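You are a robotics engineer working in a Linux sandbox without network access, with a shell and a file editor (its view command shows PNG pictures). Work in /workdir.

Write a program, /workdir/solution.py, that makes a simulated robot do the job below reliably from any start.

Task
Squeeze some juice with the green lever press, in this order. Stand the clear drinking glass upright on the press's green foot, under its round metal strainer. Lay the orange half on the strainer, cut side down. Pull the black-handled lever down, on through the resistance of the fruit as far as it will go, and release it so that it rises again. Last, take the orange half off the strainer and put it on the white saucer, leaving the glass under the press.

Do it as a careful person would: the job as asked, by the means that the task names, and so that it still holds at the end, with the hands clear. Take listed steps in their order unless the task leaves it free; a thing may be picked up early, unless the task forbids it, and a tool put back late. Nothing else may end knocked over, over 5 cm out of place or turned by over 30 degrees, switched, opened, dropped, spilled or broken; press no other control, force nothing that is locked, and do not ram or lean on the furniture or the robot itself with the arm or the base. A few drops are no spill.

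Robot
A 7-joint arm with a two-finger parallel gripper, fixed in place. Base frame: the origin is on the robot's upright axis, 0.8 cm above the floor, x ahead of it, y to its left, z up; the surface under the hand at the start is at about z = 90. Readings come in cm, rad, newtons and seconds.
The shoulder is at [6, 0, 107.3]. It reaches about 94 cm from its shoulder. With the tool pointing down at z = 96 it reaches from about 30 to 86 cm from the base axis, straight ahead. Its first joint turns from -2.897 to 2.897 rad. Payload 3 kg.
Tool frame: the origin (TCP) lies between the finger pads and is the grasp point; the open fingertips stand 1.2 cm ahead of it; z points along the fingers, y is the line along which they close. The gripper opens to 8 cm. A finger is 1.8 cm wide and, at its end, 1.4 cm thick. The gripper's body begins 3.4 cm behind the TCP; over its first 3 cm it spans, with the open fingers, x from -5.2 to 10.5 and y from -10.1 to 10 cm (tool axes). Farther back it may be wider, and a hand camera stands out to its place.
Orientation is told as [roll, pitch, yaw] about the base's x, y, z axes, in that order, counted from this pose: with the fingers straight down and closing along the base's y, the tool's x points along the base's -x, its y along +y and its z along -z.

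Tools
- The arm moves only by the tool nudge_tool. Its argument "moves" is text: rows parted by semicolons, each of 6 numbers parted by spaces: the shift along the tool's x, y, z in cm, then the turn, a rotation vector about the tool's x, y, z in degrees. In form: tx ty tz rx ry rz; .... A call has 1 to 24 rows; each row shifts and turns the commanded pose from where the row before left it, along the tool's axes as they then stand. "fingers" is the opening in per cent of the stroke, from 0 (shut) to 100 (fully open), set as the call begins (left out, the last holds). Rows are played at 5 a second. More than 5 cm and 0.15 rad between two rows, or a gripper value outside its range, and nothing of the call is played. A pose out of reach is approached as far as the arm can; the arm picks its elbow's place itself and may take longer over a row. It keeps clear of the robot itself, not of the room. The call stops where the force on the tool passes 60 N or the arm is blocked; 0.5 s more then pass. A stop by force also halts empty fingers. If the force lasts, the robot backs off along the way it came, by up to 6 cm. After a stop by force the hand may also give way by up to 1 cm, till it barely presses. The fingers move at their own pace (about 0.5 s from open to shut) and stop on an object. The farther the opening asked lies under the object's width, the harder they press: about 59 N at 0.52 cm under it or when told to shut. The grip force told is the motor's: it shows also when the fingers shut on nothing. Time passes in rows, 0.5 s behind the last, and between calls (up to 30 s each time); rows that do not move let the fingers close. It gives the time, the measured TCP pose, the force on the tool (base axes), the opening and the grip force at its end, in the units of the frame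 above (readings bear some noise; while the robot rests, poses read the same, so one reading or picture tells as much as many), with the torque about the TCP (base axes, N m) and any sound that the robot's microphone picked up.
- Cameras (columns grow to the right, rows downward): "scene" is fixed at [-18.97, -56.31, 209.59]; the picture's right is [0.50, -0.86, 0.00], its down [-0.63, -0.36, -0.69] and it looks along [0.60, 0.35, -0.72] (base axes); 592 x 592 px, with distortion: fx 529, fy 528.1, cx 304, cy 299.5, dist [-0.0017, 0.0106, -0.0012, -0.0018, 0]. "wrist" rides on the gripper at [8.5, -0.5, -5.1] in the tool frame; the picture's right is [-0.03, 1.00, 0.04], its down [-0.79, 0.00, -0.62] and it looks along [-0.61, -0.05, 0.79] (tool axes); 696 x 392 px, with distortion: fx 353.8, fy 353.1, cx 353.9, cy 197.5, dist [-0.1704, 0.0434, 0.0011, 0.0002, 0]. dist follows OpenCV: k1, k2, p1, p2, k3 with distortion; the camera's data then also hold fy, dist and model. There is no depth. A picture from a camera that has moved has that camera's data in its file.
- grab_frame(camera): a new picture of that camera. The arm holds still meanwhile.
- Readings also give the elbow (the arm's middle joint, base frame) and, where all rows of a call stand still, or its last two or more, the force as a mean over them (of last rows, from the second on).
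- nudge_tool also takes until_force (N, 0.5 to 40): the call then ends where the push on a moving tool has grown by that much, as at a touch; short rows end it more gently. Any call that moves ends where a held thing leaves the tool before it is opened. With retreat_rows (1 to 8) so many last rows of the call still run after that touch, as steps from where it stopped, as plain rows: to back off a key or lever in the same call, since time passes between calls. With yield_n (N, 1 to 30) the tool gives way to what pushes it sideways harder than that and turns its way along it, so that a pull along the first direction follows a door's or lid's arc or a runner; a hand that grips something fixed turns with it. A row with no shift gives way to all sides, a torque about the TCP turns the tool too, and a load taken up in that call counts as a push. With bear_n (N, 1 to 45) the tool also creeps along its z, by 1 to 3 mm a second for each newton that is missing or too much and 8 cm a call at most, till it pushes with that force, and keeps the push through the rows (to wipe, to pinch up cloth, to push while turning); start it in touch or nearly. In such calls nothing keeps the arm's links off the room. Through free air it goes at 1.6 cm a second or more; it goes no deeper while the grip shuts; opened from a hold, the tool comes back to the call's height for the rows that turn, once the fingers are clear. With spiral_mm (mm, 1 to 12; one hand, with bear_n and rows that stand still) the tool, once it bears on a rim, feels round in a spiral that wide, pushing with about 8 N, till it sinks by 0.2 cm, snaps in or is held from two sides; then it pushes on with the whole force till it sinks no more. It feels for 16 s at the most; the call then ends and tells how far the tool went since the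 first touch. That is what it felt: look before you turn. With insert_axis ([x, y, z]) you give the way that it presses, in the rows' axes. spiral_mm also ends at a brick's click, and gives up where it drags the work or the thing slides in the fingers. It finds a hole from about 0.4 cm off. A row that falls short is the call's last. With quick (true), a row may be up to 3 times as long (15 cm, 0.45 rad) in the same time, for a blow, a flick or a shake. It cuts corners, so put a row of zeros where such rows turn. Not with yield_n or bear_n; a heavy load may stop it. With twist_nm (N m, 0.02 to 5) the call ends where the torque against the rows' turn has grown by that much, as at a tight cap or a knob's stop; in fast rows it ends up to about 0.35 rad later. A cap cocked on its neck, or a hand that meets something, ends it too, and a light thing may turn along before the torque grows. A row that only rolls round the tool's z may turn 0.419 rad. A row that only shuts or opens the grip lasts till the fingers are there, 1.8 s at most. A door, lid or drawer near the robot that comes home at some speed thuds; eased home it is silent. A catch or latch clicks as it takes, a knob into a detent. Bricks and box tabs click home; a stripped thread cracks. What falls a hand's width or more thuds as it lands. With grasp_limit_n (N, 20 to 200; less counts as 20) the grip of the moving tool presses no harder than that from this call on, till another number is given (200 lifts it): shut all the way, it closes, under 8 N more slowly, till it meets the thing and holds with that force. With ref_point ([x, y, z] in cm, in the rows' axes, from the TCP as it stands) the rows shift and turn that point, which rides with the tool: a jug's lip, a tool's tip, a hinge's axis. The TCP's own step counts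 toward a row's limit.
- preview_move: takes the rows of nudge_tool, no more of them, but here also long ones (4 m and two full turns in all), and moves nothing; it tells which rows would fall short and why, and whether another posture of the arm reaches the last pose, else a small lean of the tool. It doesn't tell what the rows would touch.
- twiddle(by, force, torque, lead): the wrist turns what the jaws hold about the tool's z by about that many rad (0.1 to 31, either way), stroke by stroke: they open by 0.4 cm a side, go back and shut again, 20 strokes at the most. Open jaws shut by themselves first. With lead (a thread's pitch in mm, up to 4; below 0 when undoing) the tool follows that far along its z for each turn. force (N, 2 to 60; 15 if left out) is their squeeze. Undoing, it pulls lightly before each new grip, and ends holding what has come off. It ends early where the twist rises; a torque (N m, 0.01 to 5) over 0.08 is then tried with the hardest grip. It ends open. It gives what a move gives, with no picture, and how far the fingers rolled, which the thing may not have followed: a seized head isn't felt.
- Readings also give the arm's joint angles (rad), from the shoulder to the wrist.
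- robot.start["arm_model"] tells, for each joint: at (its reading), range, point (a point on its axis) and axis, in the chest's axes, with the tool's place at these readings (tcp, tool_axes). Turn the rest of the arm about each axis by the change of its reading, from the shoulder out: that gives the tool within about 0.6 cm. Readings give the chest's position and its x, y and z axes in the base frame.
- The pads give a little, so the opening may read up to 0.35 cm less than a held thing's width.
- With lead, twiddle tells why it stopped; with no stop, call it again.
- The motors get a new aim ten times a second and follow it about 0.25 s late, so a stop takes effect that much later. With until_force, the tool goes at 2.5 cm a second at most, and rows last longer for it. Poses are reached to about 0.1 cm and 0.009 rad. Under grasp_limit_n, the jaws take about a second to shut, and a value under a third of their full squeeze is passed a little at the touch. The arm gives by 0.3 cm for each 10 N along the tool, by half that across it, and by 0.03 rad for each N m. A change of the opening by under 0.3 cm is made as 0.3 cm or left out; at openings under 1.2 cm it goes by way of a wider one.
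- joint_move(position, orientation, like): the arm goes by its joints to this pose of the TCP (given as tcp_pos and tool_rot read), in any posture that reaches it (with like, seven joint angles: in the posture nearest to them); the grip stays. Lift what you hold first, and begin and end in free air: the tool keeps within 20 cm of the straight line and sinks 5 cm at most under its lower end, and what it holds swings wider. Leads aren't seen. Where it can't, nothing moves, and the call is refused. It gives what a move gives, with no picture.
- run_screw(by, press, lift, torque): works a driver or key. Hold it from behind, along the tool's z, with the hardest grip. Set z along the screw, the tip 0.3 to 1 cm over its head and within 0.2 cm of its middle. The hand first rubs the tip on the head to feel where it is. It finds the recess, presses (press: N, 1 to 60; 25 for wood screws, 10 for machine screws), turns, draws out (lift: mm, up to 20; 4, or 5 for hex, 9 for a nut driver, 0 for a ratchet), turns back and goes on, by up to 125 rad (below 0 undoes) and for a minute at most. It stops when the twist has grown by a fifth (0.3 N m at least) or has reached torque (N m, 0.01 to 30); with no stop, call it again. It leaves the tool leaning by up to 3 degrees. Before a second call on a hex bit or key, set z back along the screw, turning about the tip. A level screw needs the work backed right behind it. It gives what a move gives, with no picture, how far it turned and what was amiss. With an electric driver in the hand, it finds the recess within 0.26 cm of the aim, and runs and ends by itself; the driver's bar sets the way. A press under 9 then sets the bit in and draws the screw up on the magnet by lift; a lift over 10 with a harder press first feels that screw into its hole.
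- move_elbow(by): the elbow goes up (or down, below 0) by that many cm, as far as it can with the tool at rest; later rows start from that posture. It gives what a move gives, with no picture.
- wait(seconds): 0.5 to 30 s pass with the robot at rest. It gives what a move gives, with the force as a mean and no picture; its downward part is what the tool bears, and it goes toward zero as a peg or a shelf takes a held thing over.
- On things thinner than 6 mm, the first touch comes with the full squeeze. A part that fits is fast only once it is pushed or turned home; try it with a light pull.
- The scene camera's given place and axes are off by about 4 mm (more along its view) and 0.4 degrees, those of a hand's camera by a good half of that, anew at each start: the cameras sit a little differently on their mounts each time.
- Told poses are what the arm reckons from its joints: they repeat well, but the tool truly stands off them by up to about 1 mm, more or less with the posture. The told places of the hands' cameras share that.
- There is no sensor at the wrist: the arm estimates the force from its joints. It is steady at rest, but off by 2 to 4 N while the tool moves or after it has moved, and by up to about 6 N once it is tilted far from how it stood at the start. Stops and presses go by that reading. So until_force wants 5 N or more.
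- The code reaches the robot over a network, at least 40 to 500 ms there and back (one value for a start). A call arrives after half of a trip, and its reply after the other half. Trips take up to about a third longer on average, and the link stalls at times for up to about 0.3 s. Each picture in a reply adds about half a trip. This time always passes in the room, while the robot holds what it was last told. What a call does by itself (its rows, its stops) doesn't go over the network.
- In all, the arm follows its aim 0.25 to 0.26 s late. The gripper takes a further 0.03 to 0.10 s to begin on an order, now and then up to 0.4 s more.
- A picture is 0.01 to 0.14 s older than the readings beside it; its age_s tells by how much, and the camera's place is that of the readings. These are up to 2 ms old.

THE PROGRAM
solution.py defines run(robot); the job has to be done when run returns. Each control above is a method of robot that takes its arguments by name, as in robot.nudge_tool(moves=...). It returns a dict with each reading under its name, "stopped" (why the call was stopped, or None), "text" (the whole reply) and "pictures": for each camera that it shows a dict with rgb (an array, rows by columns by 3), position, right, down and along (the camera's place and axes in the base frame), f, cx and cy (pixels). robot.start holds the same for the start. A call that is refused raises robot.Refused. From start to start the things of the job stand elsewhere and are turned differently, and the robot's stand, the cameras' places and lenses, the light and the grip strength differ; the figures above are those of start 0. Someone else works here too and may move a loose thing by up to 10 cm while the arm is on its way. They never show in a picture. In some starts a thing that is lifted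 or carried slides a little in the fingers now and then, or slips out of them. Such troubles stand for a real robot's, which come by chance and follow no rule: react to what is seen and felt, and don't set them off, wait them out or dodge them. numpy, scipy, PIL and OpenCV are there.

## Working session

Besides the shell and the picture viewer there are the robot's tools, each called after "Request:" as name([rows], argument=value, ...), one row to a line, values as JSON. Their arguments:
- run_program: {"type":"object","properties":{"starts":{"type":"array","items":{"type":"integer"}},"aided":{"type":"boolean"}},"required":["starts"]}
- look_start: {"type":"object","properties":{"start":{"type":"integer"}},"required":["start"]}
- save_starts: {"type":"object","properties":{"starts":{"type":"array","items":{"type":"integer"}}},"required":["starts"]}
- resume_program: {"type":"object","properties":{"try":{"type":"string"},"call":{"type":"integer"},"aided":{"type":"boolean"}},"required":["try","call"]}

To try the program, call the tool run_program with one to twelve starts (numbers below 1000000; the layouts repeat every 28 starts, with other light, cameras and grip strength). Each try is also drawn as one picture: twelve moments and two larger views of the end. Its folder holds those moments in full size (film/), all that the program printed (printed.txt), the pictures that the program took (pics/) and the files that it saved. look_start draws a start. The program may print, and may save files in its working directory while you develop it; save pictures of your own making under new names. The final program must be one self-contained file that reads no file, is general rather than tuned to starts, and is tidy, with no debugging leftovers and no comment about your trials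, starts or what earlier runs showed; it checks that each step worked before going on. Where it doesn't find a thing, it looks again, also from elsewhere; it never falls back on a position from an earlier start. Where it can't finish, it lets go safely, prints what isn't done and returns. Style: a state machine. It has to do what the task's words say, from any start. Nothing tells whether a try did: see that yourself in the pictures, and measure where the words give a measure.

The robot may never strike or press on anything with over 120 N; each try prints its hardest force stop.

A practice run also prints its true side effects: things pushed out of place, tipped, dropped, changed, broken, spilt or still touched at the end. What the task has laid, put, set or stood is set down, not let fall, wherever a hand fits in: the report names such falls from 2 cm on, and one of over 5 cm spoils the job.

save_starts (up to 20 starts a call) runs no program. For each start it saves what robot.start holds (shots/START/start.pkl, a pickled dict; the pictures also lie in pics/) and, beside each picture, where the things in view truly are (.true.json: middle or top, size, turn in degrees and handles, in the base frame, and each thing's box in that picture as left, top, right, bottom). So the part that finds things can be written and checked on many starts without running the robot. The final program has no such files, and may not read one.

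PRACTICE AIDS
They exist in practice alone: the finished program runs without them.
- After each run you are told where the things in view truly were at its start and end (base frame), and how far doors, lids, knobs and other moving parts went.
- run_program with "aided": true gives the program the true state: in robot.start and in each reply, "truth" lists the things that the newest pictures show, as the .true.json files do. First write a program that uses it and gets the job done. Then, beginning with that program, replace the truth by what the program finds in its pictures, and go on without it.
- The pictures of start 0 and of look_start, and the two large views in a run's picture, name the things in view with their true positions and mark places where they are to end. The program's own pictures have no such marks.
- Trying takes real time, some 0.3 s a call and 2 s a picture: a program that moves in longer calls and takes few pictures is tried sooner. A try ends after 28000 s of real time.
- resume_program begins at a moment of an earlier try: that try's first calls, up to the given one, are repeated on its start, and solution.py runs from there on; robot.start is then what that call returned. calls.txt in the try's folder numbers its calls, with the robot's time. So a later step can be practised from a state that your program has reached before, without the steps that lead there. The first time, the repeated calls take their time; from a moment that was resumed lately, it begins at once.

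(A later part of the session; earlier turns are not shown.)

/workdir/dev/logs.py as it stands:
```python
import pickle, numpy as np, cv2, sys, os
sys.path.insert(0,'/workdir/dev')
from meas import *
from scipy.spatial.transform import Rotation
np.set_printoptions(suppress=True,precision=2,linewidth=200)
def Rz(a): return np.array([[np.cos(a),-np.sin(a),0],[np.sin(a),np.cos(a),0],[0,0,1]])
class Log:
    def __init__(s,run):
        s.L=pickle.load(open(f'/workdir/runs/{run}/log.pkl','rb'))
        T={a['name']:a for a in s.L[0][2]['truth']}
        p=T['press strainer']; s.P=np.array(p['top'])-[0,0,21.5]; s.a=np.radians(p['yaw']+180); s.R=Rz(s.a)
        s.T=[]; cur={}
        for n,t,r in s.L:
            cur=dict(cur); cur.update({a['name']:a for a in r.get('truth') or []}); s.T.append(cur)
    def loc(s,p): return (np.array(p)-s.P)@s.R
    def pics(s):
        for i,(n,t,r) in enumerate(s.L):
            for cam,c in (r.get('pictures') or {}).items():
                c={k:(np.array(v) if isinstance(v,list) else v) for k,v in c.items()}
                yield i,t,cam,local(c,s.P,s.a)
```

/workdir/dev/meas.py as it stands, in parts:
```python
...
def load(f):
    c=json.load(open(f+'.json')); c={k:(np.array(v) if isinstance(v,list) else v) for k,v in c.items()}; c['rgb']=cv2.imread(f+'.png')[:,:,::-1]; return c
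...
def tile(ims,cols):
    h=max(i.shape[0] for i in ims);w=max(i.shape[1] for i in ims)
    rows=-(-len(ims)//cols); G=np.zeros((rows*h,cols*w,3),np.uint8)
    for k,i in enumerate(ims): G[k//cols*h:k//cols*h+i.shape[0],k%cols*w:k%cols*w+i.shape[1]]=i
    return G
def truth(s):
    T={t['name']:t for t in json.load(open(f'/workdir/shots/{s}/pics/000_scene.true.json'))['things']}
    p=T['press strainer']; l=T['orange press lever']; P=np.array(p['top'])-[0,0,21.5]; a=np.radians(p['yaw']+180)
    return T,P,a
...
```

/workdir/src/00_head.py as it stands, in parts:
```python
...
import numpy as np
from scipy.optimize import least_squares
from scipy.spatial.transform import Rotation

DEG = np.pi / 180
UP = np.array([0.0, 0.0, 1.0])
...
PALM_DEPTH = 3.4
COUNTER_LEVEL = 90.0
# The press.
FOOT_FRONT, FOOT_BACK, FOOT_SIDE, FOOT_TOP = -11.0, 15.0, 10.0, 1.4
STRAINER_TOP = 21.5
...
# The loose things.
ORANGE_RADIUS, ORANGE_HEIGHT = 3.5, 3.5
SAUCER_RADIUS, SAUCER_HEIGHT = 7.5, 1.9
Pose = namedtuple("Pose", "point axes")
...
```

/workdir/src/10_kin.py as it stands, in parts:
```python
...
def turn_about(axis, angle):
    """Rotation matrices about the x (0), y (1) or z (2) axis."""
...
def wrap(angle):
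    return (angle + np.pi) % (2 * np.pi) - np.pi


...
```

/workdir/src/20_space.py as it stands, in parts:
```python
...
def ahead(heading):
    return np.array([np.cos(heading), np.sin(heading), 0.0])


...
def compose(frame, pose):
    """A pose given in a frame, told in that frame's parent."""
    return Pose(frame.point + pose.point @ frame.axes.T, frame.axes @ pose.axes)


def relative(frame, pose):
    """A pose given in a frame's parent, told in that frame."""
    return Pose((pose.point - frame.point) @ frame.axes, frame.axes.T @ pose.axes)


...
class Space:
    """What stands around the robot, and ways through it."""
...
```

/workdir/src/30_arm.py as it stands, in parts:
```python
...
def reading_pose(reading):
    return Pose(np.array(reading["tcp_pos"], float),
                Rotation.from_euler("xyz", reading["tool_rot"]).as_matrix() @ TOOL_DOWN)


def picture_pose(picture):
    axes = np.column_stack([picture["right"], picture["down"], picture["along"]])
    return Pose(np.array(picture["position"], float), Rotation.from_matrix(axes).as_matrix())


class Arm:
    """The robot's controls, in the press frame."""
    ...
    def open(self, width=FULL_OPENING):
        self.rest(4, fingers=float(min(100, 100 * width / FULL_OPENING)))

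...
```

View /workdir/v/a.png

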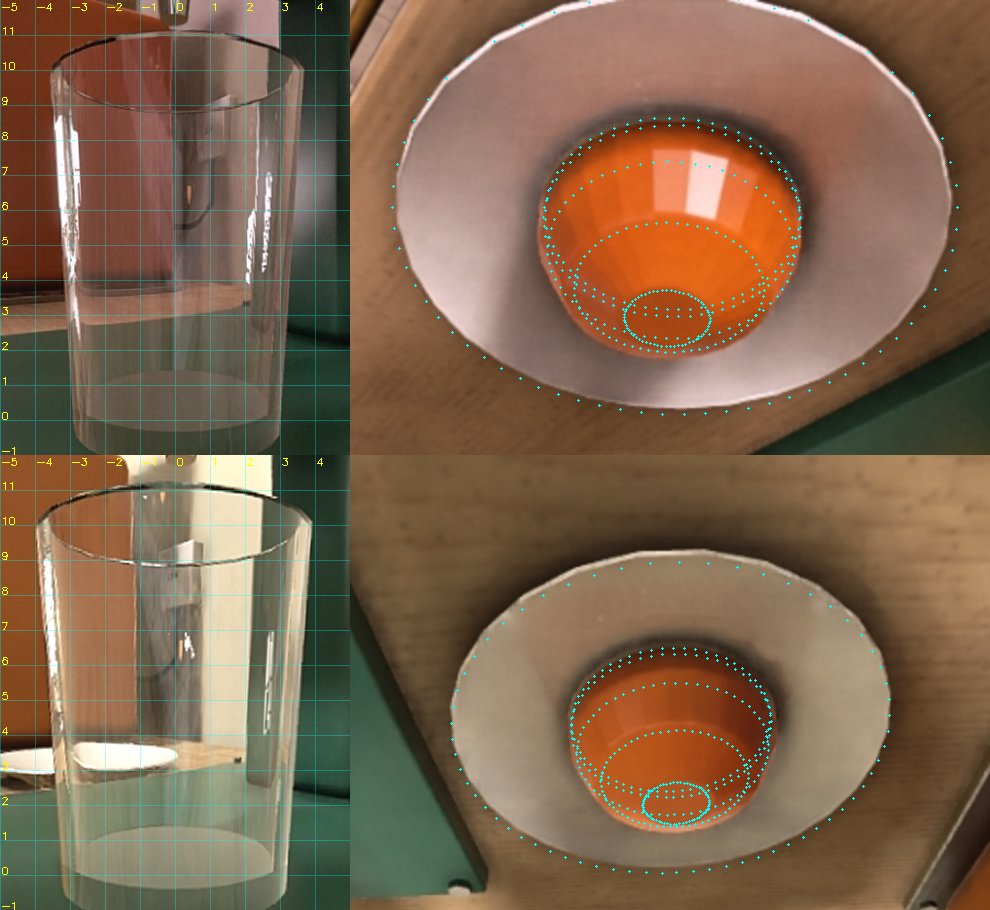

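```bash
cd /workdir && python3 - <<'EOF'
s=open('src/00_head.py').read()
s=s.replace("from scipy.optimize import least_squares\n","from scipy.ndimage import gaussian_filter, gaussian_filter1d\nfrom scipy.optimize import least_squares\nfrom scipy.sparse.csgraph import dijkstra\n")
s=s.replace("ORANGE_RADIUS, ORANGE_HEIGHT = 3.5, 3.5","ORANGE_RADIUS, ORANGE_HEIGHT = 3.6, 3.55")
open('src/00_head.py','w').write(s)
EOF
cat > src/50_view.py <<'EOF'


# ---------------------------------------------------------------- pictures

def circles(*profile):
    """Points on level circles, each given by its radius and height."""
    return np.array([radius * ahead(angle) + height * UP
                     for radius, height in profile for angle in np.arange(0, 360, 7.5) * DEG])


def lattice(*ranges):
    return np.array(list(product(*ranges)), float)


FOOT_SHAPE = lattice((FOOT_FRONT, FOOT_BACK), (-FOOT_SIDE, FOOT_SIDE), (0, FOOT_TOP))
ORANGE_SHAPE = circles((ORANGE_RADIUS, 0.25), (3.35, 1.45), (2.6, 2.65), (1.1, ORANGE_HEIGHT))
SAUCER_SHAPE = circles((SAUCER_RADIUS, SAUCER_HEIGHT))

Trace = namedtuple("Trace", "points normals pixels")


class View:
    """A picture, with its camera's pose; hidden are convex shapes that block the sight."""

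    def __init__(self, picture, pose, hidden=()):
        self.picture, self.pose = picture, pose
        rgb = cv2.GaussianBlur(np.float32(picture["rgb"]), (0, 0), 0.6)
        red, green, blue = np.moveaxis(np.log(rgb + 10), 2, 0)
        self.brightness = (red + green + blue) / 3
        self.greenness = 2 * green - red - blue
        self.green_edge = green - red
        self.redness = red - green
        self.paleness = blue - red / 2
        self.blocked = np.zeros_like(red)
        for shape in hidden:
            cv2.fillConvexPoly(self.blocked, cv2.convexHull(np.int32(self.project(shape))), np.nan)

    def project(self, points, pose=None):
        """Pixels of points; those behind the camera come out far outside the picture."""
        pose, lens = pose or self.pose, self.picture
        x, y, z = np.moveaxis((points - pose.point) @ pose.axes, -1, 0)
        z = np.maximum(z, 0.55 * np.hypot(x, y) + 1e-6)
        x, y = x / z, y / z
        k1, k2, p1, p2, k3 = lens["dist"]
        square = x * x + y * y
        gain = 1 + square * (k1 + square * (k2 + square * k3)) + 2 * (p1 * y + p2 * x)
        return np.stack([lens["f"] * (x * gain + p2 * square) + lens["cx"],
                         lens["fy"] * (y * gain + p1 * square) + lens["cy"]], -1)

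    def sample(self, image, pixels):
        """An image's values at a table of pixels; NaN where they are out of sight."""
        return cv2.remap(image + self.blocked, np.float32(pixels), None, cv2.INTER_LINEAR, borderValue=np.nan)

    def shows(self, points):
        return np.isfinite(self.sample(self.brightness, self.project(points)[None])[0])

    def scale(self, point):
        """Pixels to a cm at a point."""
        return self.picture["f"] / np.linalg.norm(point - self.pose.point)

    def outline(self, shape, count):
        """Evenly spaced points on a convex shape's outline, and their outward normals in the picture."""
        rays = shape - self.pose.point
        rays = Rotation.align_vectors([UP], [rays.mean(0)])[0].apply(rays)
        corners = cv2.convexHull(np.float32(rays[:, :2] / rays[:, 2:]), returnPoints=False)[:, 0]
        loop = shape[np.append(corners, corners[0])]
        way = np.append(0, np.linalg.norm(np.diff(loop, axis=0), axis=1).cumsum())
        stations = (np.arange(count)[:, None] + [0.5, 0.51]) * way[-1] / count
        points = np.stack([np.interp(stations, way, column) for column in loop.T], -1)
        along = np.diff(self.project(points), axis=1)[:, 0]
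        return points[:, 0], along[:, ::-1] * [1, -1] / (np.linalg.norm(along, axis=1, keepdims=True) + 1e-9)

    def trace(self, image, shape, reach, line=False, count=80):
        """Where a shape's outline shows, up to reach from its place, and how much of it is in sight.

        The outline is a drop of the image's values going outward, or else a dark line.
        """
        points, normals = self.outline(shape, count)
        scale = self.scale(shape.mean(0))
        blur = max(1.0, 0.08 * scale)
        offsets = np.arange(-reach * scale - 3 * blur, reach * scale + 3 * blur, 0.25)
        pixels = self.project(points)[:, None] + offsets[:, None] * normals[:, None]
        profiles = self.sample(image, pixels)
        seen = np.isfinite(profiles).all(1)
        order = 2 if line else 1
        response = gaussian_filter1d(np.nan_to_num(profiles), 4 * blur, order=order) * (-4 * blur) ** order
        response[:, abs(offsets) > reach * scale] = 0
        found = seen & (response.max(1) > 0.02)
        return Trace(points[found], normals[found], pixels[found, response[found].argmax(1)]), seen.sum()

    def misses(self, trace, points=None, pose=None):
        """How many pixels outside the traced outline its points lie."""
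        pixels = self.project(trace.points if points is None else points, pose)
        return ((pixels - trace.pixels) * trace.normals).sum(1)

    def fit(self, image, shape, base, reaches, line=False, leeway=(0.15, 0.005)):
        """Fit a shape that stands near base: its base, size factor, and the share of outline that fits.

        The leeway tells how freely its height and its size factor may change.
        """
        def misses(guess):
            return self.misses(trace, base + guess[:3] + (1 + guess[3]) * spokes) / tolerance

        def errors(guess):
            miss = misses(guess)
            return np.append(miss / np.sqrt(1 + miss ** 2), guess[2:] / leeway)

        change, tolerance = np.zeros(4), 0.7 + 0.04 * self.scale(base + shape.mean(0))
        for reach in reaches:
            trace, seen = self.trace(image, base + change[:3] + (1 + change[3]) * shape, reach, line)
            if len(trace.points) < 20:
                return base, 1.0, 0.0
            spokes = (trace.points - base - change[:3]) / (1 + change[3])
            change = min((change + [*shift, 0, 0] for shift in reach * lattice(*[np.linspace(-1, 1, 13)] * 2)),
                         key=lambda guess: np.minimum(abs(misses(guess)), 3).sum())
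            change = least_squares(errors, change, x_scale=[1, 1, 1, 0.2]).x
        return base + change[:3], 1 + change[3], (abs(misses(change)) < 1.5).sum() / max(seen, 50)

    def rings(self, image, area, height, radii, cell, line=False, count=3):
        """The likeliest level rings over an area at a height, as pairs of centre and radius."""
        x, y = np.meshgrid(*(np.arange(low - radii[-1], high + radii[-1], cell) for low, high in area))
        points = np.stack([x, y, np.full_like(x, height)], -1)
        plan = self.sample(image, self.project(points))
        seen = cv2.erode(np.uint8(np.isfinite(plan)), np.ones((7, 7)))
        plan = np.nan_to_num(plan)
        if line:
            plan = cv2.morphologyEx(plan, cv2.MORPH_BLACKHAT, cv2.getStructuringElement(cv2.MORPH_ELLIPSE, (7, 7)))
            xx, xy, yy = (gaussian_filter(plan, 1.2, order) for order in ((0, 2), (1, 1), (2, 0)))
            directions = yy - xx - 2j * xy
        else:
            directions = -gaussian_filter(plan, 1.0, (0, 1)) - 1j * gaussian_filter(plan, 1.0, (1, 0))
        directions *= seen / (abs(directions) + 0.015)
        steps = np.arange(-int(radii[-1] / cell) - 2, int(radii[-1] / cell) + 3)
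        offsets = steps + 1j * steps[:, None]
        scores = []
        for radius in radii:
            weights = np.exp(-(abs(offsets) - radius / cell) ** 2)
            kernel = weights / weights.sum() * np.exp(1j * np.angle(offsets) * (2 if line else 1))
            scores.append(sum(cv2.filter2D(part(directions), -1, part(kernel), borderType=cv2.BORDER_CONSTANT)
                              for part in (np.real, np.imag)))
        score, size, found = np.max(scores, 0), np.argmax(scores, 0), []
        for _ in range(count):
            best = np.unravel_index(score.argmax(), score.shape)
            found.append((points[best], radii[size[best]], score[best]))
            score[np.hypot(x - x[best], y - y[best]) < radii[0]] = -1
        return found


def find_press(view):
    """The press frame, roughly, from the green parts in a view with a base-frame pose; or None."""
    green = np.clip((view.greenness - np.median(view.greenness) - 0.12) / 0.15, 0, 1) * (view.green_edge > 0.03)
    green = cv2.GaussianBlur(np.float32(green), (0, 0), 1.5)
    foot = lattice(np.linspace(FOOT_FRONT + 1, FOOT_BACK - 1, 7), np.linspace(1 - FOOT_SIDE, FOOT_SIDE - 1, 6), [1.0])
    column = lattice((9.3, 11.7), (-1.1, 1.1), np.linspace(8, 26, 6))
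    around = np.vstack([lattice((FOOT_FRONT - 1.8, FOOT_BACK + 1.8), np.linspace(-FOOT_SIDE, FOOT_SIDE, 7), [0.7]),
                        lattice(np.linspace(FOOT_FRONT, FOOT_BACK, 9), (-FOOT_SIDE - 1.8, FOOT_SIDE + 1.8), [0.7])])

    def share(points, sites):
        placed = points @ np.swapaxes(turn_about(2, sites[:, 3]), 1, 2) + sites[:, None, :3]
        return np.nan_to_num(view.sample(green, view.project(placed))).mean(1)

    sites = lattice(np.arange(-50, 110, 2.5), np.arange(-110, 110, 2.5), [COUNTER_LEVEL], [0])
    sites = sites[share(circles((4, 1), (9, 1))[::5], sites).argsort()[-120:]]
    trials = lattice([0], [0], [0], np.arange(0, 360, 8) * DEG)
    for step in (1.2, 0.6, 0.3, 0):
        sites = (sites[:, None] + trials).reshape(-1, 4)
        scores = 0.65 * share(foot, sites) + 0.35 * share(column, sites) - 0.65 * share(around, sites)
        sites = sites[scores.argsort()[-4:]]
        trials = step * lattice(range(-2, 3), range(-2, 3), [0], np.arange(-2, 3) * 3 * DEG)
    return Pose(sites[-1, :3], turn_about(2, sites[-1, 3])), scores.max()
EOF
cat > dev/lib.py <<'EOF'
import sys,glob,time; sys.path.insert(0,'/workdir/dev')
import logs, meas, pickle
from logs import Log, tile
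exec(''.join(open(f).read() for f in sorted(glob.glob('/workdir/src/*.py'))))
np.set_printoptions(suppress=True,precision=2,linewidth=200)
yaw=lambda p:np.arctan2(p.axes[1,0],p.axes[0,0])
EOF
cat > /tmp/a.py <<'EOF'
import sys; sys.path.insert(0,'/workdir/dev')
from lib import *
import scipy; print(scipy.__version__,np.__version__,cv2.__version__)
o=[]
for s in range(40):
    T,P,a=meas.truth(s); st=pickle.load(open(f'/workdir/shots/{s}/start.pkl','rb')); p=st['pictures']['scene']
    t=time.time(); site,sc=find_press(View(p,picture_pose(p)))
    o.append(f'{s}: {(site.point-P).round(1)} {wrap(yaw(site)-a)/DEG:.1f} {sc:.2f}')
print(' | '.join(o),time.time()-t)
EOF
python3 /tmp/a.py
```

```text
1.16.1 2.3.5 4.12.0
0: [-0.8 -0.5  0.8] -0.1 0.82 | 1: [3.5 0.5 0.8] 179.8 0.80 | 2: [ 0.   0.  -0.4] -1.3 0.83 | 3: [0.1 1.4 0.8] 0.7 0.91 | 4: [ 3.9  2.9 -0.3] 175.9 0.78 | 5: [ 2.4 -0.8 -0.4] -0.3 0.88 | 6: [0.4 0.4 0.2] -1.6 0.85 | 7: [-0.6  1.8  1. ] -1.0 0.82 | 8: [ 5.4  0.6 -0.9] -179.7 0.78 | 9: [1.1 1.9 0.7] 0.0 0.92 | 10: [ 0.4 -0.2 -1. ] 0.9 0.85 | 11: [ 1.1 -0.4 -0.8] -2.0 0.84 | 12: [ 1.3 -0.4 -1. ] 1.9 0.92 | 13: [-0.1  0.4 -0.6] -1.0 0.90 | 14: [-0.1  0.7 -0.1] 0.1 0.90 | 15: [-1.4  1.3 -0.3] 2.5 0.86 | 16: [-1.   1.1  0.4] -0.1 0.86 | 17: [2.8 3.7 0.3] -179.8 0.79 | 18: [ 2.5 -0.2  0.5] 179.4 0.80 | 19: [0.6 0.5 0.8] -0.1 0.88 | 20: [ 1.6  1.3 -0.7] -0.4 0.88 | 21: [ 2.3  2.1 -0.1] 2.7 0.78 | 22: [0.5 0.7 0.4] -0.1 0.81 | 23: [ 5.   0.6 -0.5] 179.9 0.80 | 24: [ 0.1 -0.5 -0.1] -0.8 0.88 | 25: [ 4.5 -3.6 -0.6] -180.0 0.82 | 26: [ 5.3 -0.6 -1. ] 177.9 0.82 | 27: [-1.2  1.   0.7] 0.3 0.88 | 28: [ 0.2 -0.2  0.8] -1.1 0.91 | 29: [ 4.1 -0.1  0.8] -179.4 0.83 | 30: [-0.7 -0.6 -0.4] -0.5 0.83 | 31: [-1.2  0.1  0.8] -1.0 0.90 | 32: [ 0.8  1.3 -0.3] 0.8 0.92 | 33: [ 1.4 -0.1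 -0.4] 0.7 0.90 | 34: [-0.1  1.4  0.2] 0.3 0.91 | 35: [2.5 3.1 1. ] 177.8 0.78 | 36: [ 1.6 -0.1 -0.9] 0.7 0.91 | 37: [-1.1 -0.8  0.7] 0.0 0.87 | 38: [ 1.  -2.4 -1. ] 1.9 0.89 | 39: [ 0.2  1.2 -0.8] -0.4 0.82 0.05040693283081055
```

```bash
cd /workdir && python3 - <<'EOF'
s=open('src/50_view.py').read()
s=s.replace('''        sites = (sites[:, None] + trials).reshape(-1, 4)
''','''        sites = (sites[:, None] + trials).reshape(-1, 4)
        sites = sites[np.cos(sites[:, 3] - np.arctan2(sites[:, 1], sites[:, 0])) > 0]  # facing the robot
''')
open('src/50_view.py','w').write(s)
EOF
cat > src/60_eyes.py <<'EOF'


class Eyes:
    """Finds the press and the loose things with the hand camera."""

    def __init__(self, robot, arm):
        self.robot, self.arm, self.space = robot, arm, arm.space
        self.mount_error = np.zeros(6)
        self.foot_traces = []

    @staticmethod
    def camera_pose(picture, site, mount_error):
        correction = Pose(mount_error[:3], Rotation.from_rotvec(mount_error[3:]).as_matrix())
        return relative(site, compose(picture_pose(picture), correction))

    def look(self):
        """A new view of the hand camera."""
        picture = self.robot.grab_frame(camera="wrist")["pictures"]["wrist"]
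        finger = np.vstack([lattice((-1.1, 1.1), (-0.3, 1.8), [1.4]), lattice((-1.4, 1.4), (-0.3, 3.4), [-PALM_DEPTH])])
        tool = self.arm.pose
        fingers = [tool.point + (finger + [0, self.arm.opening / 2, 0]) * [1, side, 1] @ tool.axes.T for side in (1, -1)]
        return View(picture, self.camera_pose(picture, self.space.site, self.mount_error), fingers)

    def register(self, view):
        """Fit the press frame and the camera's mounting to the foot's outline in this and earlier views."""
        def site_of(guess):
            return Pose(guess[:3], turn_about(2, guess[3]))

        def misses(guess, seen_in, trace):
            return seen_in.misses(trace, pose=self.camera_pose(seen_in.picture, site_of(guess), guess[4:]))

        def errors(guess, softness):
            miss = np.concatenate([misses(guess, *pair) for pair in self.foot_traces + [(view, trace)]])
            return np.concatenate([0.5 * miss / np.sqrt(1 + (miss / softness) ** 2),
                                   [guess[2] - COUNTER_LEVEL], guess[4:7] / 0.2, guess[7:] / 0.004])

        site = self.space.site
        fit = np.array([*site.point, np.arctan2(site.axes[1, 0], site.axes[0, 0]), *self.mount_error])
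        for reach in (1.2, 0.5) if self.foot_traces else (5.0, 2.5, 1.2, 0.5):
            trace, _ = view.trace(view.green_edge, FOOT_SHAPE, reach, count=120)
            fit = least_squares(errors, fit, x_scale="jac", args=(reach * reach * 6,)).x
            view.pose = self.camera_pose(view.picture, site_of(fit), fit[4:])
        fits = (abs(misses(fit, view, trace)) < 1.5).sum() > 50
        self.dbg = len(trace.points), (abs(misses(fit, view, trace)) < 1.5).sum(), np.median(abs(misses(fit, view, trace)))
        if fits:
            self.space.site, self.mount_error = site_of(fit), fit[4:]
            self.foot_traces.append((view, trace))
        for each in [view] + [pair[0] for pair in self.foot_traces]:
            each.pose = self.camera_pose(each.picture, self.space.site, self.mount_error)
        return fits
EOF
cat >> dev/lib.py <<'EOF'
class Fake:
    def __init__(s,run):
        s.g=Log(run); s.start=s.g.L[0][2]; st=s.start
        s.sp=Space(st['arm_model']['range'],relative(reading_pose(st),picture_pose(st['pictures']['wrist'])))
        s.arm=Arm(s,s.sp); s.eyes=Eyes(s,s.arm); p=st['pictures']['scene']; r=find_press(View(p,picture_pose(p))); s.sp.site=r[0] if not isinstance(r,Pose) else r
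    def grab_frame(s,camera): return s.cur
    def views(s):
        for i,(n,t,r) in enumerate(s.g.L):
            if 'tcp_pos' in r: s.arm.reading=r
            if i and 'wrist' in (r.get('pictures') or {}): s.cur=r; yield i,t,s.eyes.look()
    def true(s,i,name):
        T=s.g.T[i][dict(glass='juice glass',orange='orange half',saucer='saucer')[name]]
        return (np.array(T['centre'])-(1.4 if name=='orange' else T['size'][2]/2)*UP-s.sp.site.point)@s.sp.site.axes
RUNS=[r.split('/')[-1] for r in sorted(glob.glob('/workdir/runs/008*')+glob.glob('/workdir/runs/009*')+glob.glob('/workdir/runs/010*'))]
EOF
python3 /tmp/a.py | tr '|' '\n' | awk '{print $(NF-1), $NF}' | tr '\n' ';' ; cat > /tmp/b.py <<'EOF'
import sys; sys.path.insert(0,'/workdir/dev')
from lib import *
for run in RUNS:
    f=Fake(run); o=[]
    for i,t,v in f.views():
        if t in('survey','staged'):
            t0=time.time(); ok=f.eyes.register(v); o.append(f'{t[:2]} {f.sp.site.point-f.g.P} {wrap(yaw(f.sp.site)-f.g.a)/DEG:.1f} {f.eyes.dbg[0]}/{f.eyes.dbg[1]} {f.eyes.dbg[2]:.2f}')
        if t=='staged': break
    print(run,*o,f.eyes.mount_error[:3],'%.1f'%(time.time()-t0))
EOF
echo; python3 /tmp/b.py | sed 's/  */ /g'
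```

```text
2.3.5 4.12.0;-0.1 0.82;0.3 0.78;-1.4 0.83;0.7 0.91;93.3 0.71;-0.3 0.88;-1.6 0.85;-1.0 0.82;90.6 0.71;0.0 0.92;0.9 0.85;-2.0 0.84;1.9 0.92;-1.0 0.90;0.1 0.90;2.5 0.86;-0.1 0.86;92.1 0.71;-0.3 0.71;-0.1 0.88;-0.4 0.88;2.7 0.78;-0.1 0.81;-0.6 0.74;-0.8 0.88;-0.5 0.75;-1.7 0.78;0.3 0.88;-1.1 0.91;1.1 0.72;-0.5 0.83;-1.0 0.90;0.8 0.92;0.7 0.90;0.3 0.91;-0.9 0.76;0.7 0.91;0.0 0.87;1.9 0.89;0.82 0.03547525405883789;
008_start22 su [ 0.95 0.5 -0.08] 0.3 112/102 0.16 su [ 0.93 0.53 -0.07] 0.2 89/51 0.68 st [ 0.59 0.36 -0.07] 0.2 102/86 0.36 [-0.06 -0.2 -0.17] 0.1
009_start0 su [ 1.05 -0.17 -0.8 ] 0.5 110/101 0.17 su [ 0.99 -0.21 -0.61] 0.4 89/51 1.05 st [ 0.4 0.16 -0.45] 0.7 86/58 0.47 [-0.01 -0.25 -0.34] 0.1
009_start1 su [ 0.79 -0.22 -0.41] 0.5 110/96 0.19 su [ 0.79 -0.22 -0.41] 0.5 86/44 1.37 [-0. 0.02 -0.05] 0.1
009_start10 su [ 0.61 -0.06 -0.64] 0.3 112/94 0.21 su [ 0.61 -0.06 -0.64] 0.3 89/43 1.63 st [ 0.34 0. -0.59] 0.4 92/74 0.28 [-0.04 -0.15 -0.12] 0.0
009_start11 su [-0.05 0.68 -0.31] 0.5 113/102 0.11 su [-0.2 0.36 -0.33] 0.5 95/89 0.47 st [-0.25 0.55 -0.36] 0.5 106/83 0.32 [ 0.12 -0.08 -0.01] 0.1
009_start12 su [ 0.99 -0.07 -0.82] 0.5 115/104 0.17 su [ 0.97 -0.12 -0.57] 0.5 89/51 0.96 [ 0. -0. 0.01] 0.1
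009_start15 su [ 0.56 0.34 -0.52] -0.1 113/106 0.19 su [ 0.61 0.35 -0.32] -0.0 90/52 0.76 st [ 0.53 0.27 -0.42] 0.1 100/51 1.31 [-0.03 -0.02 -0. ] 0.1
009_start18 su [ 0.78 0.02 -0.81] -0.2 93/93 0.12 su [ 0.78 0.02 -0.81] -0.2 77/41 0.65 st [ 0.65 -0.17 -0.59] -0.3 101/74 0.26 [-0.1 -0.04 -0.21] 0.0
009_start2 su [ 0.5 0.92 -0.87] -0.1 109/97 0.13 su [ 0.47 0.96 -0.71] -0.1 89/81 0.55 st [ 0.08 0.54 -0.67] 0.0 89/65 0.41 [-0.08 -0.3 -0.23] 0.1
009_start3 su [ 0.4 0.69 -0.18] -0.3 113/102 0.22 su [ 0.4 0.69 -0.18] -0.3 88/45 1.29 st [ 0.35 0.16 -0.42] -0.2 91/73 0.39 [-0.29 -0.18 -0.06] 0.0
009_start5 su [ 0.76 -0.28 -0.57] 0.4 84/84 0.11 su [ 0.76 -0.28 -0.57] 0.4 75/44 0.24 st [ 0.53 0.01 -0.41] 0.6 116/87 0.42 [ 0.1 -0.16 -0.21] 0.0
009_start6 su [ 0.79 0.47 -0.45] 0.3 92/92 0.08 su [ 0.79 0.47 -0.45] 0.3 72/39 0.34 st [ 0.31 0.43 -0.47] 0.4 99/65 0.84 [-0. -0.23 -0.23] 0.1
009_start8 su [-0.16 -4.95 -0.9 ] 89.5 89/51 0.57 su [-0.16 -4.95 -0.9 ] 89.5 47/44 0.16 st [-0.16 -4.95 -0.9 ] 89.5 56/43 0.41 [ 0. -0. 0.] 0.1
010_start10 su [ 0.61 -0.07 -0.67] 0.3 112/93 0.22 su [ 0.61 -0.07 -0.67] 0.3 90/43 1.65 st [ 0.33 -0.01 -0.58] 0.3 91/74 0.26 [-0.04 -0.16 -0.12] 0.0
010_start11 su [-0.05 0.68 -0.31] 0.5 113/102 0.11 su [-0.2 0.36 -0.33] 0.5 95/89 0.47 st [-0.24 0.54 -0.34] 0.5 106/87 0.36 [ 0.12 -0.08 -0.02] 0.1
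010_start2 su [ 0.44 0.91 -0.95] -0.2 110/97 0.15 su [ 0.38 0.96 -0.8 ] -0.0 89/85 0.52 st [ 0.04 0.58 -0.7 ] 0.0 89/71 0.59 [-0.08 -0.31 -0.24] 0.1
010_start6 su [ 0.78 0.46 -0.45] 0.4 91/91 0.12 su [ 0.78 0.46 -0.45] 0.4 72/40 0.27 st [ 0.29 0.41 -0.51] 0.5 100/62 0.98 [-0.01 -0.22 -0.22] 0.1
```

```bash
cd /workdir && cat > /tmp/c.py <<'EOF'
import sys; sys.path.insert(0,'/workdir/dev')
from lib import *
from collections import defaultdict
D=defaultdict(list); ims=[]
for run in RUNS[:13]:
    f=Fake(run); f.sp.site=Pose(f.g.P,f.g.R); k=0
    for i,t,v in f.views():
        if t in('survey','staged'):
            k+=1; tr,_=v.trace(v.green_edge,FOOT_SHAPE,1.5,count=120); m=v.misses(tr)
            for p,mm,n in zip(tr.points,m,tr.normals):
                for nm,ax,val in(('front',0,-11),('back',0,15),('left',1,10),('right',1,-10)):
                    if abs(p[ax]-val)<1e-6 and min(abs(p[2]),abs(p[2]-1.4))<1e-6:
                        d=np.zeros(3); d[ax]=np.sign(val)*0.1; D[k,nm,round(p[2],1)].append(mm/((v.project(p+d)-v.project(p))@n*10))
            if run in('009_start0','009_start10'):
                im=cv2.resize(np.ascontiguousarray(v.picture['rgb'][:,:,::-1]),None,fx=2.5,fy=2.5)
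                for u in tr.pixels: cv2.circle(im,tuple(int(round(x*2.5+.75)) for x in u),1,(0,0,255),-1)
                for u in v.project(tr.points): cv2.circle(im,tuple(int(round(x*2.5+.75)) for x in u),1,(0,255,255),-1)
                u=(v.project(np.array([0,0,1.]) if k<3 else np.array([-11,-10,1.]))*2.5).astype(int); ims.append(cv2.copyMakeBorder(im,240,240,240,240,0)[max(u[1],0):max(u[1],0)+480,u[0]:u[0]+480])
for k in sorted(D): print(k,len(D[k]),np.percentile(D[k],[25,50,75]))
print(f.g.T[0]['foot of the orange press'])
cv2.imwrite('v/a.png',tile(ims,3))
EOF
python3 /tmp/c.py
```

```text
(1, 'back', np.float64(1.4)) 238 [0.26 1.35 2.18]
(1, 'front', np.float64(0.0)) 325 [0.38 0.56 0.64]
(1, 'left', np.float64(1.4)) 421 [-0.02  0.14  0.23]
(1, 'right', np.float64(1.4)) 408 [0.02 0.15 0.31]
(2, 'back', np.float64(1.4)) 97 [-0.35 -0.    0.21]
(2, 'front', np.float64(0.0)) 324 [0.41 0.51 0.65]
(2, 'left', np.float64(1.4)) 204 [0.12 0.34 0.54]
(2, 'right', np.float64(0.0)) 423 [0.11 0.22 0.35]
(3, 'back', np.float64(1.4)) 224 [-0.49  0.03  0.36]
(3, 'front', np.float64(0.0)) 104 [0.44 0.58 0.72]
(3, 'front', np.float64(1.4)) 134 [0.48 0.67 0.81]
(3, 'left', np.float64(0.0)) 26 [-0.11  0.26  0.31]
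(3, 'left', np.float64(1.4)) 315 [0.15 0.51 0.95]
(3, 'right', np.float64(0.0)) 213 [-0.02  0.19  0.31]
(3, 'right', np.float64(1.4)) 32 [0.88 0.94 1.02]
{'name': 'foot of the orange press', 'top': [54.6, 31.3, 92.3], 'size': [10.0, 10.0], 'yaw': -179.0}
```

View /workdir/v/a.png

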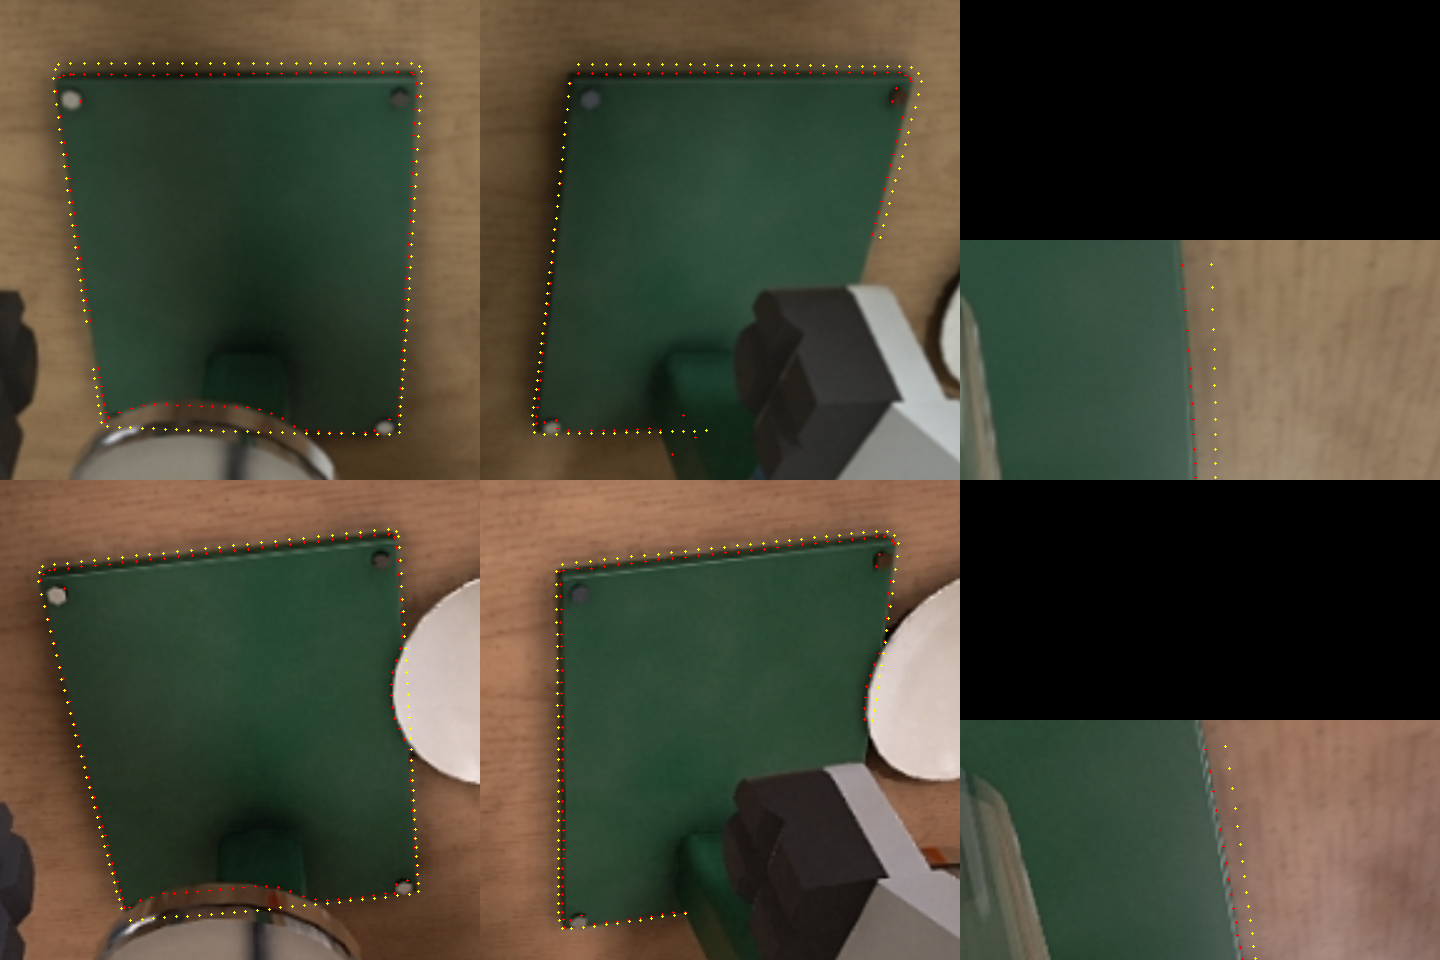

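```bash
cd /workdir && cat > /tmp/c.py <<'EOF'
import sys; sys.path.insert(0,'/workdir/dev')
from lib import *
from scipy.sparse import lil_matrix
data={'log':[], 'lin':[]}
for ri,run in enumerate(RUNS[:13]):
    f=Fake(run); f.sp.site=Pose(f.g.P,f.g.R)
    for i,t,v in f.views():
        if v.pose.point[2]<16 or t in('handle','lever'): continue
        rgb=np.float32(v.picture['rgb'])
        for key,im in(('log',v.green_edge),('lin',(rgb[...,1]-rgb[...,0])/rgb.mean())):
            tr,_=v.trace(im,FOOT_SHAPE,1.1,count=120)
            p=tr.points; side=np.stack([abs(p[:,0]+11),abs(p[:,0]-15),abs(p[:,1]+10),abs(p[:,1]-10)],1)
            keep=(np.sort(side,1)[:,1]>1)&~((side[:,1]<1e-6)&(abs(p[:,1])<6))
            if keep.sum()>40: data[key].append((ri,f.g.P,f.g.a,v.picture|{'rgb':None},Trace(*(a[keep] for a in tr)),side[keep].argmin(1)))
N=np.array([[-1,0,0],[1,0,0],[0,-1,0],[0,1,0]])
V=View.__new__(View)
for key,D in data.items():
    def res(x,raw=False):
        out=[]
        for ri,P,a,pic,tr,side in D:
            y=x[7+10*ri:17+10*ri]; V.picture=pic; pose=Eyes.camera_pose(pic,Pose(P+y[:3],turn_about(2,a+y[3])),y[4:])
            pts=tr.points+N[side]*np.array([x[0],x[1],x[2],x[2]])[side][:,None]+UP*np.where(tr.points[:,2]>1,x[3],x[4])[:,None]
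            out.append(V.misses(tr,pts,pose)+x[5])
        m=np.concatenate(out)
        if raw: return m
        return np.concatenate([0.4*m/np.sqrt(1+(m/soft)**2),(x[7:].reshape(-1,10)/[.06,.06,.06,.006,.2,.2,.2,.004,.004,.004]).ravel(),[x[6]]])
    x=np.zeros(137)
    for soft in (6,1.2): x=least_squares(res,x,x_scale='jac',max_nfev=12).x
    print(key,len(D),x[:6],np.median(abs(res(x,True)))); Y=x[7:].reshape(-1,10); print((Y*[1,1,1,57,1,1,1,57,57,57]).mean(0),(Y*[1,1,1,57,1,1,1,57,57,57]).std(0))
EOF
python3 /tmp/c.py
```

```text
log 79 [-0.51  0.52  0.01 -0.09  0.17 -0.88] 0.3001300911663163
[ 0.   -0.    0.    0.09  0.01  0.11  0.04 -0.06 -0.01  0.06] [0.02 0.02 0.02 0.15 0.1  0.09 0.18 0.11 0.09 0.11]
lin 78 [-0.57  0.45 -0.04 -0.03  0.09 -0.29] 0.25353673893120976
[ 0.   -0.    0.    0.08 -0.01  0.11  0.06 -0.08 -0.01  0.06] [0.02 0.02 0.02 0.17 0.09 0.09 0.18 0.11 0.08 0.1 ]
```

```bash
cd /workdir && python3 - <<'EOF'
s=open('src/00_head.py').read()
s=s.replace("= -11.0, 15.0, 10.0, 1.4","= -10.5, 15.5, 10.0, 1.4")
open('src/00_head.py','w').write(s)
s=open('src/50_view.py').read()
s=s.replace("FOOT_SHAPE = lattice((FOOT_FRONT, FOOT_BACK), (-FOOT_SIDE, FOOT_SIDE), (0, FOOT_TOP))",
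"""FOOT_SHAPE = lattice(*(np.array([(FOOT_FRONT, FOOT_BACK), (-FOOT_SIDE, FOOT_SIDE), (0, FOOT_TOP)]) + [0.07, -0.07]))
COLUMN_SHAPE = lattice((8, 13), (-2.4, 2.4), (FOOT_TOP, 28))
STRAINER_SHAPE = circles((0.6, 15.7), (5.7, STRAINER_TOP - 0.8), (5.7, STRAINER_TOP + 1))""")
s=s.replace("""        self.green_edge = green - red
""","""        self.green_edge = (rgb[..., 1] - rgb[..., 0]) / rgb.mean()
""")
a=s.index('def find_press')
s=s[:a]+'''def find_press(view):
    """The press frame, roughly, from the green parts in a view with a base-frame pose; or None."""
    green = np.clip((view.greenness - np.median(view.greenness) - 0.12) / 0.15, 0, 1) * (view.green_edge > 0.02)

    def overlap(site):
        drawing = np.zeros(green.shape, np.uint8)
        for shape, colour in ((FOOT_SHAPE, 1), (COLUMN_SHAPE, 1), (STRAINER_SHAPE[::4], 0)):
            pixels = view.project(site[:3] + shape @ turn_about(2, site[3]).T)
            cv2.fillConvexPoly(drawing, cv2.convexHull(np.int32(pixels + 0.5)), colour)
        around = cv2.dilate(drawing, np.ones((15, 15))) - drawing
        return cv2.mean(green, drawing)[0] - cv2.mean(green, around)[0]

    def climb(site):
        score = overlap(site)
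        for step in (3.0, 1.5, 0.7, 0.3):
            while True:
                trials = site + step * np.kron([[1], [-1]], [[1, 0, 0, 0], [0, 1, 0, 0], [0, 0, 0, 3 * DEG]])
                scores = [overlap(trial) for trial in trials]
                if max(scores) <= score:
                    break
                site, score = trials[np.argmax(scores)], max(scores)
        return score, site

    places = lattice(np.arange(-50, 110, 2.5), np.arange(-110, 110, 2.5), [COUNTER_LEVEL])
    patch = circles((4, FOOT_TOP), (7, FOOT_TOP), (10, FOOT_TOP))[::3]
    place = places[np.nansum(view.sample(green, view.project(places[:, None] + patch)), 1).argmax()]
    facing = np.arctan2(place[1], place[0])
    score, site = max((climb(np.append(place, facing + turn * DEG)) for turn in range(-75, 76, 30)),
                      key=lambda result: result[0])
    return Pose(site[:3], turn_about(2, site[3])), score
'''
open('src/50_view.py','w').write(s)
EOF
python3 /tmp/a.py; python3 /tmp/b.py | sed 's/  */ /g'
```

```text
1.16.1 2.3.5 4.12.0
0: [-1.1  0.4  0.8] 0.6 0.89 | 1: [-0.3  0.2  0.8] 0.2 0.84 | 2: [ 0.3 -0.7 -0.4] -1.4 0.86 | 3: [0.1 1.2 0.8] -1.8 0.87 | 4: [ 0.8  0.5 -0.3] 0.2 0.90 | 5: [ 2.4 -1.6 -0.4] 0.6 0.91 | 6: [ 0.4 -0.2  0.2] -1.4 0.80 | 7: [-0.1  1.1  1. ] -0.9 0.89 | 8: [ 1.4  0.2 -0.9] -0.4 0.88 | 9: [0.7 1.4 0.7] 0.3 0.91 | 10: [ 0.4 -0.5 -1. ] -0.7 0.86 | 11: [ 0.4 -0.5 -0.8] 0.4 0.91 | 12: [ 1.1 -0.4 -1. ] -0.6 0.93 | 13: [ 0.2  1.1 -0.6] 0.6 0.88 | 14: [ 0.   0.2 -0.1] -1.6 0.89 | 15: [-0.9  0.4 -0.3] -1.6 0.80 | 16: [-0.9  0.2  0.4] -0.4 0.89 | 17: [0.4 0.4 0.3] -1.0 0.86 | 18: [-1.3  0.   0.5] -1.7 0.87 | 19: [0.3 0.6 0.8] -1.8 0.87 | 20: [ 1.7  0.7 -0.7] 0.3 0.90 | 21: [ 2.2  2.4 -0.1] -1.1 0.72 | 22: [0.8 0.2 0.4] -0.7 0.90 | 23: [ 1.2  0.  -0.5] -0.7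 0.88 | 24: [-0.1  0.3 -0.1] 0.4 0.88 | 25: [ 2.  -0.6 -0.6] 1.3 0.88 | 26: [ 1.1 -0.6 -1. ] -0.4 0.85 | 27: [-1.   0.4  0.7] -0.6 0.87 | 28: [-0.1  0.1  0.8] -1.1 0.90 | 29: [0.  0.2 0.8] 2.4 0.87 | 30: [-0.1 -1.  -0.4] -1.0 0.89 | 31: [-1.4 -0.3  0.8] -2.1 0.88 | 32: [-0.3  1.3 -0.3] 0.5 0.86 | 33: [ 1.1 -0.5 -0.4] -0.4 0.91 | 34: [0.2 0.8 0.2] 1.1 0.90 | 35: [-1.   0.2  1. ] -2.0 0.82 | 36: [ 1.  -0.3 -0.9] 0.3 0.93 | 37: [-0.8 -0.2  0.7] 0.6 0.85 | 38: [ 0.7 -2.  -1. ] 0.3 0.90 | 39: [-0.2  1.  -0.8] 0.9 0.90 0.24562525749206543
008_start22 su [ 0.22 -0.03 0.4 ] 0.2 112/103 0.16 su [0.15 0.06 0.29] 0.2 87/87 0.40 st [0.23 0.05 0.22] 0.1 100/90 0.18 [-0.04 0.03 0.06] 0.1
009_start0 su [ 0.14 -0.01 -0.2 ] 0.5 110/102 0.15 su [ 0.13 0.05 -0.2 ] 0.4 86/86 0.41 st [-0.07 0.13 -0.15] 0.5 83/74 0.23 [-0.02 -0.11 -0.16] 0.1
009_start1 su [-0.16 -0.12 0.16] 0.5 108/94 0.20 su [-0.17 -0.05 0.23] 0.4 86/84 0.68 [-0. 0.01 -0.02] 0.1
009_start10 su [-0.36 -0.01 -0.1 ] 0.2 116/101 0.19 su [-0.35 0.08 0.02] 0.3 89/83 0.35 st [-0.05 0.05 -0.09] 0.3 86/75 0.16 [0.05 0.17 0.2 ] 0.1
009_start11 su [-0.08 -0.24 0.23] 0.4 112/103 0.12 su [-0.18 -0.27 0.16] 0.3 92/92 0.24 st [-0.04 -0.09 -0. ] 0.2 106/75 0.29 [0.02 0.06 0.25] 0.1
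009_start12 su [ 0.02 0. -0.19] 0.4 112/104 0.19 su [ 0.03 0.07 -0.16] 0.4 88/88 0.27 [ 0. -0.01 0.03] 0.1
009_start15 su [-0.16 -0.21 0.03] -0.2 111/105 0.18 su [-0.2 -0.09 0.07] -0.0 90/90 0.52 st [-0.04 0.02 -0.1 ] -0.0 93/65 0.45 [0.01 0.15 0.14] 0.1
009_start18 su [-0.16 0.2 -0.2 ] -0.2 92/92 0.07 su [-0.18 0.26 -0.15] -0.1 78/77 0.38 st [-0.01 -0.03 -0.12] -0.2 98/67 0.35 [-0.1 0.14 -0.07] 0.1
009_start2 su [-0.12 0.25 -0.31] -0.2 109/97 0.14 su [-0.18 0.3 -0.37] -0.2 89/89 0.23 st [-0.18 0.12 -0.33] -0.2 83/74 0.16 [-0.06 -0.11 -0.05] 0.0
009_start3 su [-0.37 0.08 0.38] -0.3 113/104 0.12 su [-0.41 0.15 0.46] -0.1 88/86 0.40 st [ 0.04 -0.05 0.08] -0.2 84/77 0.23 [-0.24 0.15 0.28] 0.0
009_start5 su [-0.21 -0.24 -0.01] 0.4 84/84 0.12 su [-0.23 -0.14 -0.05] 0.4 75/75 0.30 st [0.07 0.03 0. ] 0.5 106/96 0.16 [0.15 0.18 0.06] 0.0
009_start6 su [-0. -0.07 0.12] 0.2 92/92 0.10 su [-0.07 0. 0.05] 0.3 72/72 0.30 st [-0.06 0.15 0.05] 0.3 94/81 0.16 [ 0.08 0.09 -0.01] 0.0
009_start8 su [-0.52 0.16 0.07] 0.2 113/106 0.17 su [-0.57 0.2 0.14] 0.2 79/79 0.29 st [0.01 0.07 0.03] 0.1 96/70 0.25 [0. 0.32 0.3 ] 0.1
010_start10 su [-0.35 -0.01 -0.11] 0.2 116/100 0.20 su [-0.34 0.07 0.01] 0.3 89/83 0.36 st [-0.05 0.02 -0.07] 0.3 86/75 0.12 [0.04 0.16 0.19] 0.1
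010_start11 su [-0.08 -0.24 0.23] 0.4 112/103 0.12 su [-0.18 -0.27 0.16] 0.3 92/92 0.24 st [-0.04 -0.1 -0.01] 0.2 106/74 0.21 [0.02 0.05 0.24] 0.1
010_start2 su [-0.19 0.24 -0.38] -0.3 108/98 0.14 su [-0.22 0.3 -0.48] -0.1 89/88 0.18 st [-0.22 0.14 -0.33] -0.2 83/72 0.31 [-0.05 -0.12 -0.07] 0.0
010_start6 su [-0.01 -0.07 0.11] 0.3 92/92 0.10 su [-0.08 0.01 0.02] 0.3 72/72 0.31 st [-0.06 0.14 -0.01] 0.3 93/81 0.17 [0.06 0.08 0. ] 0.0
```

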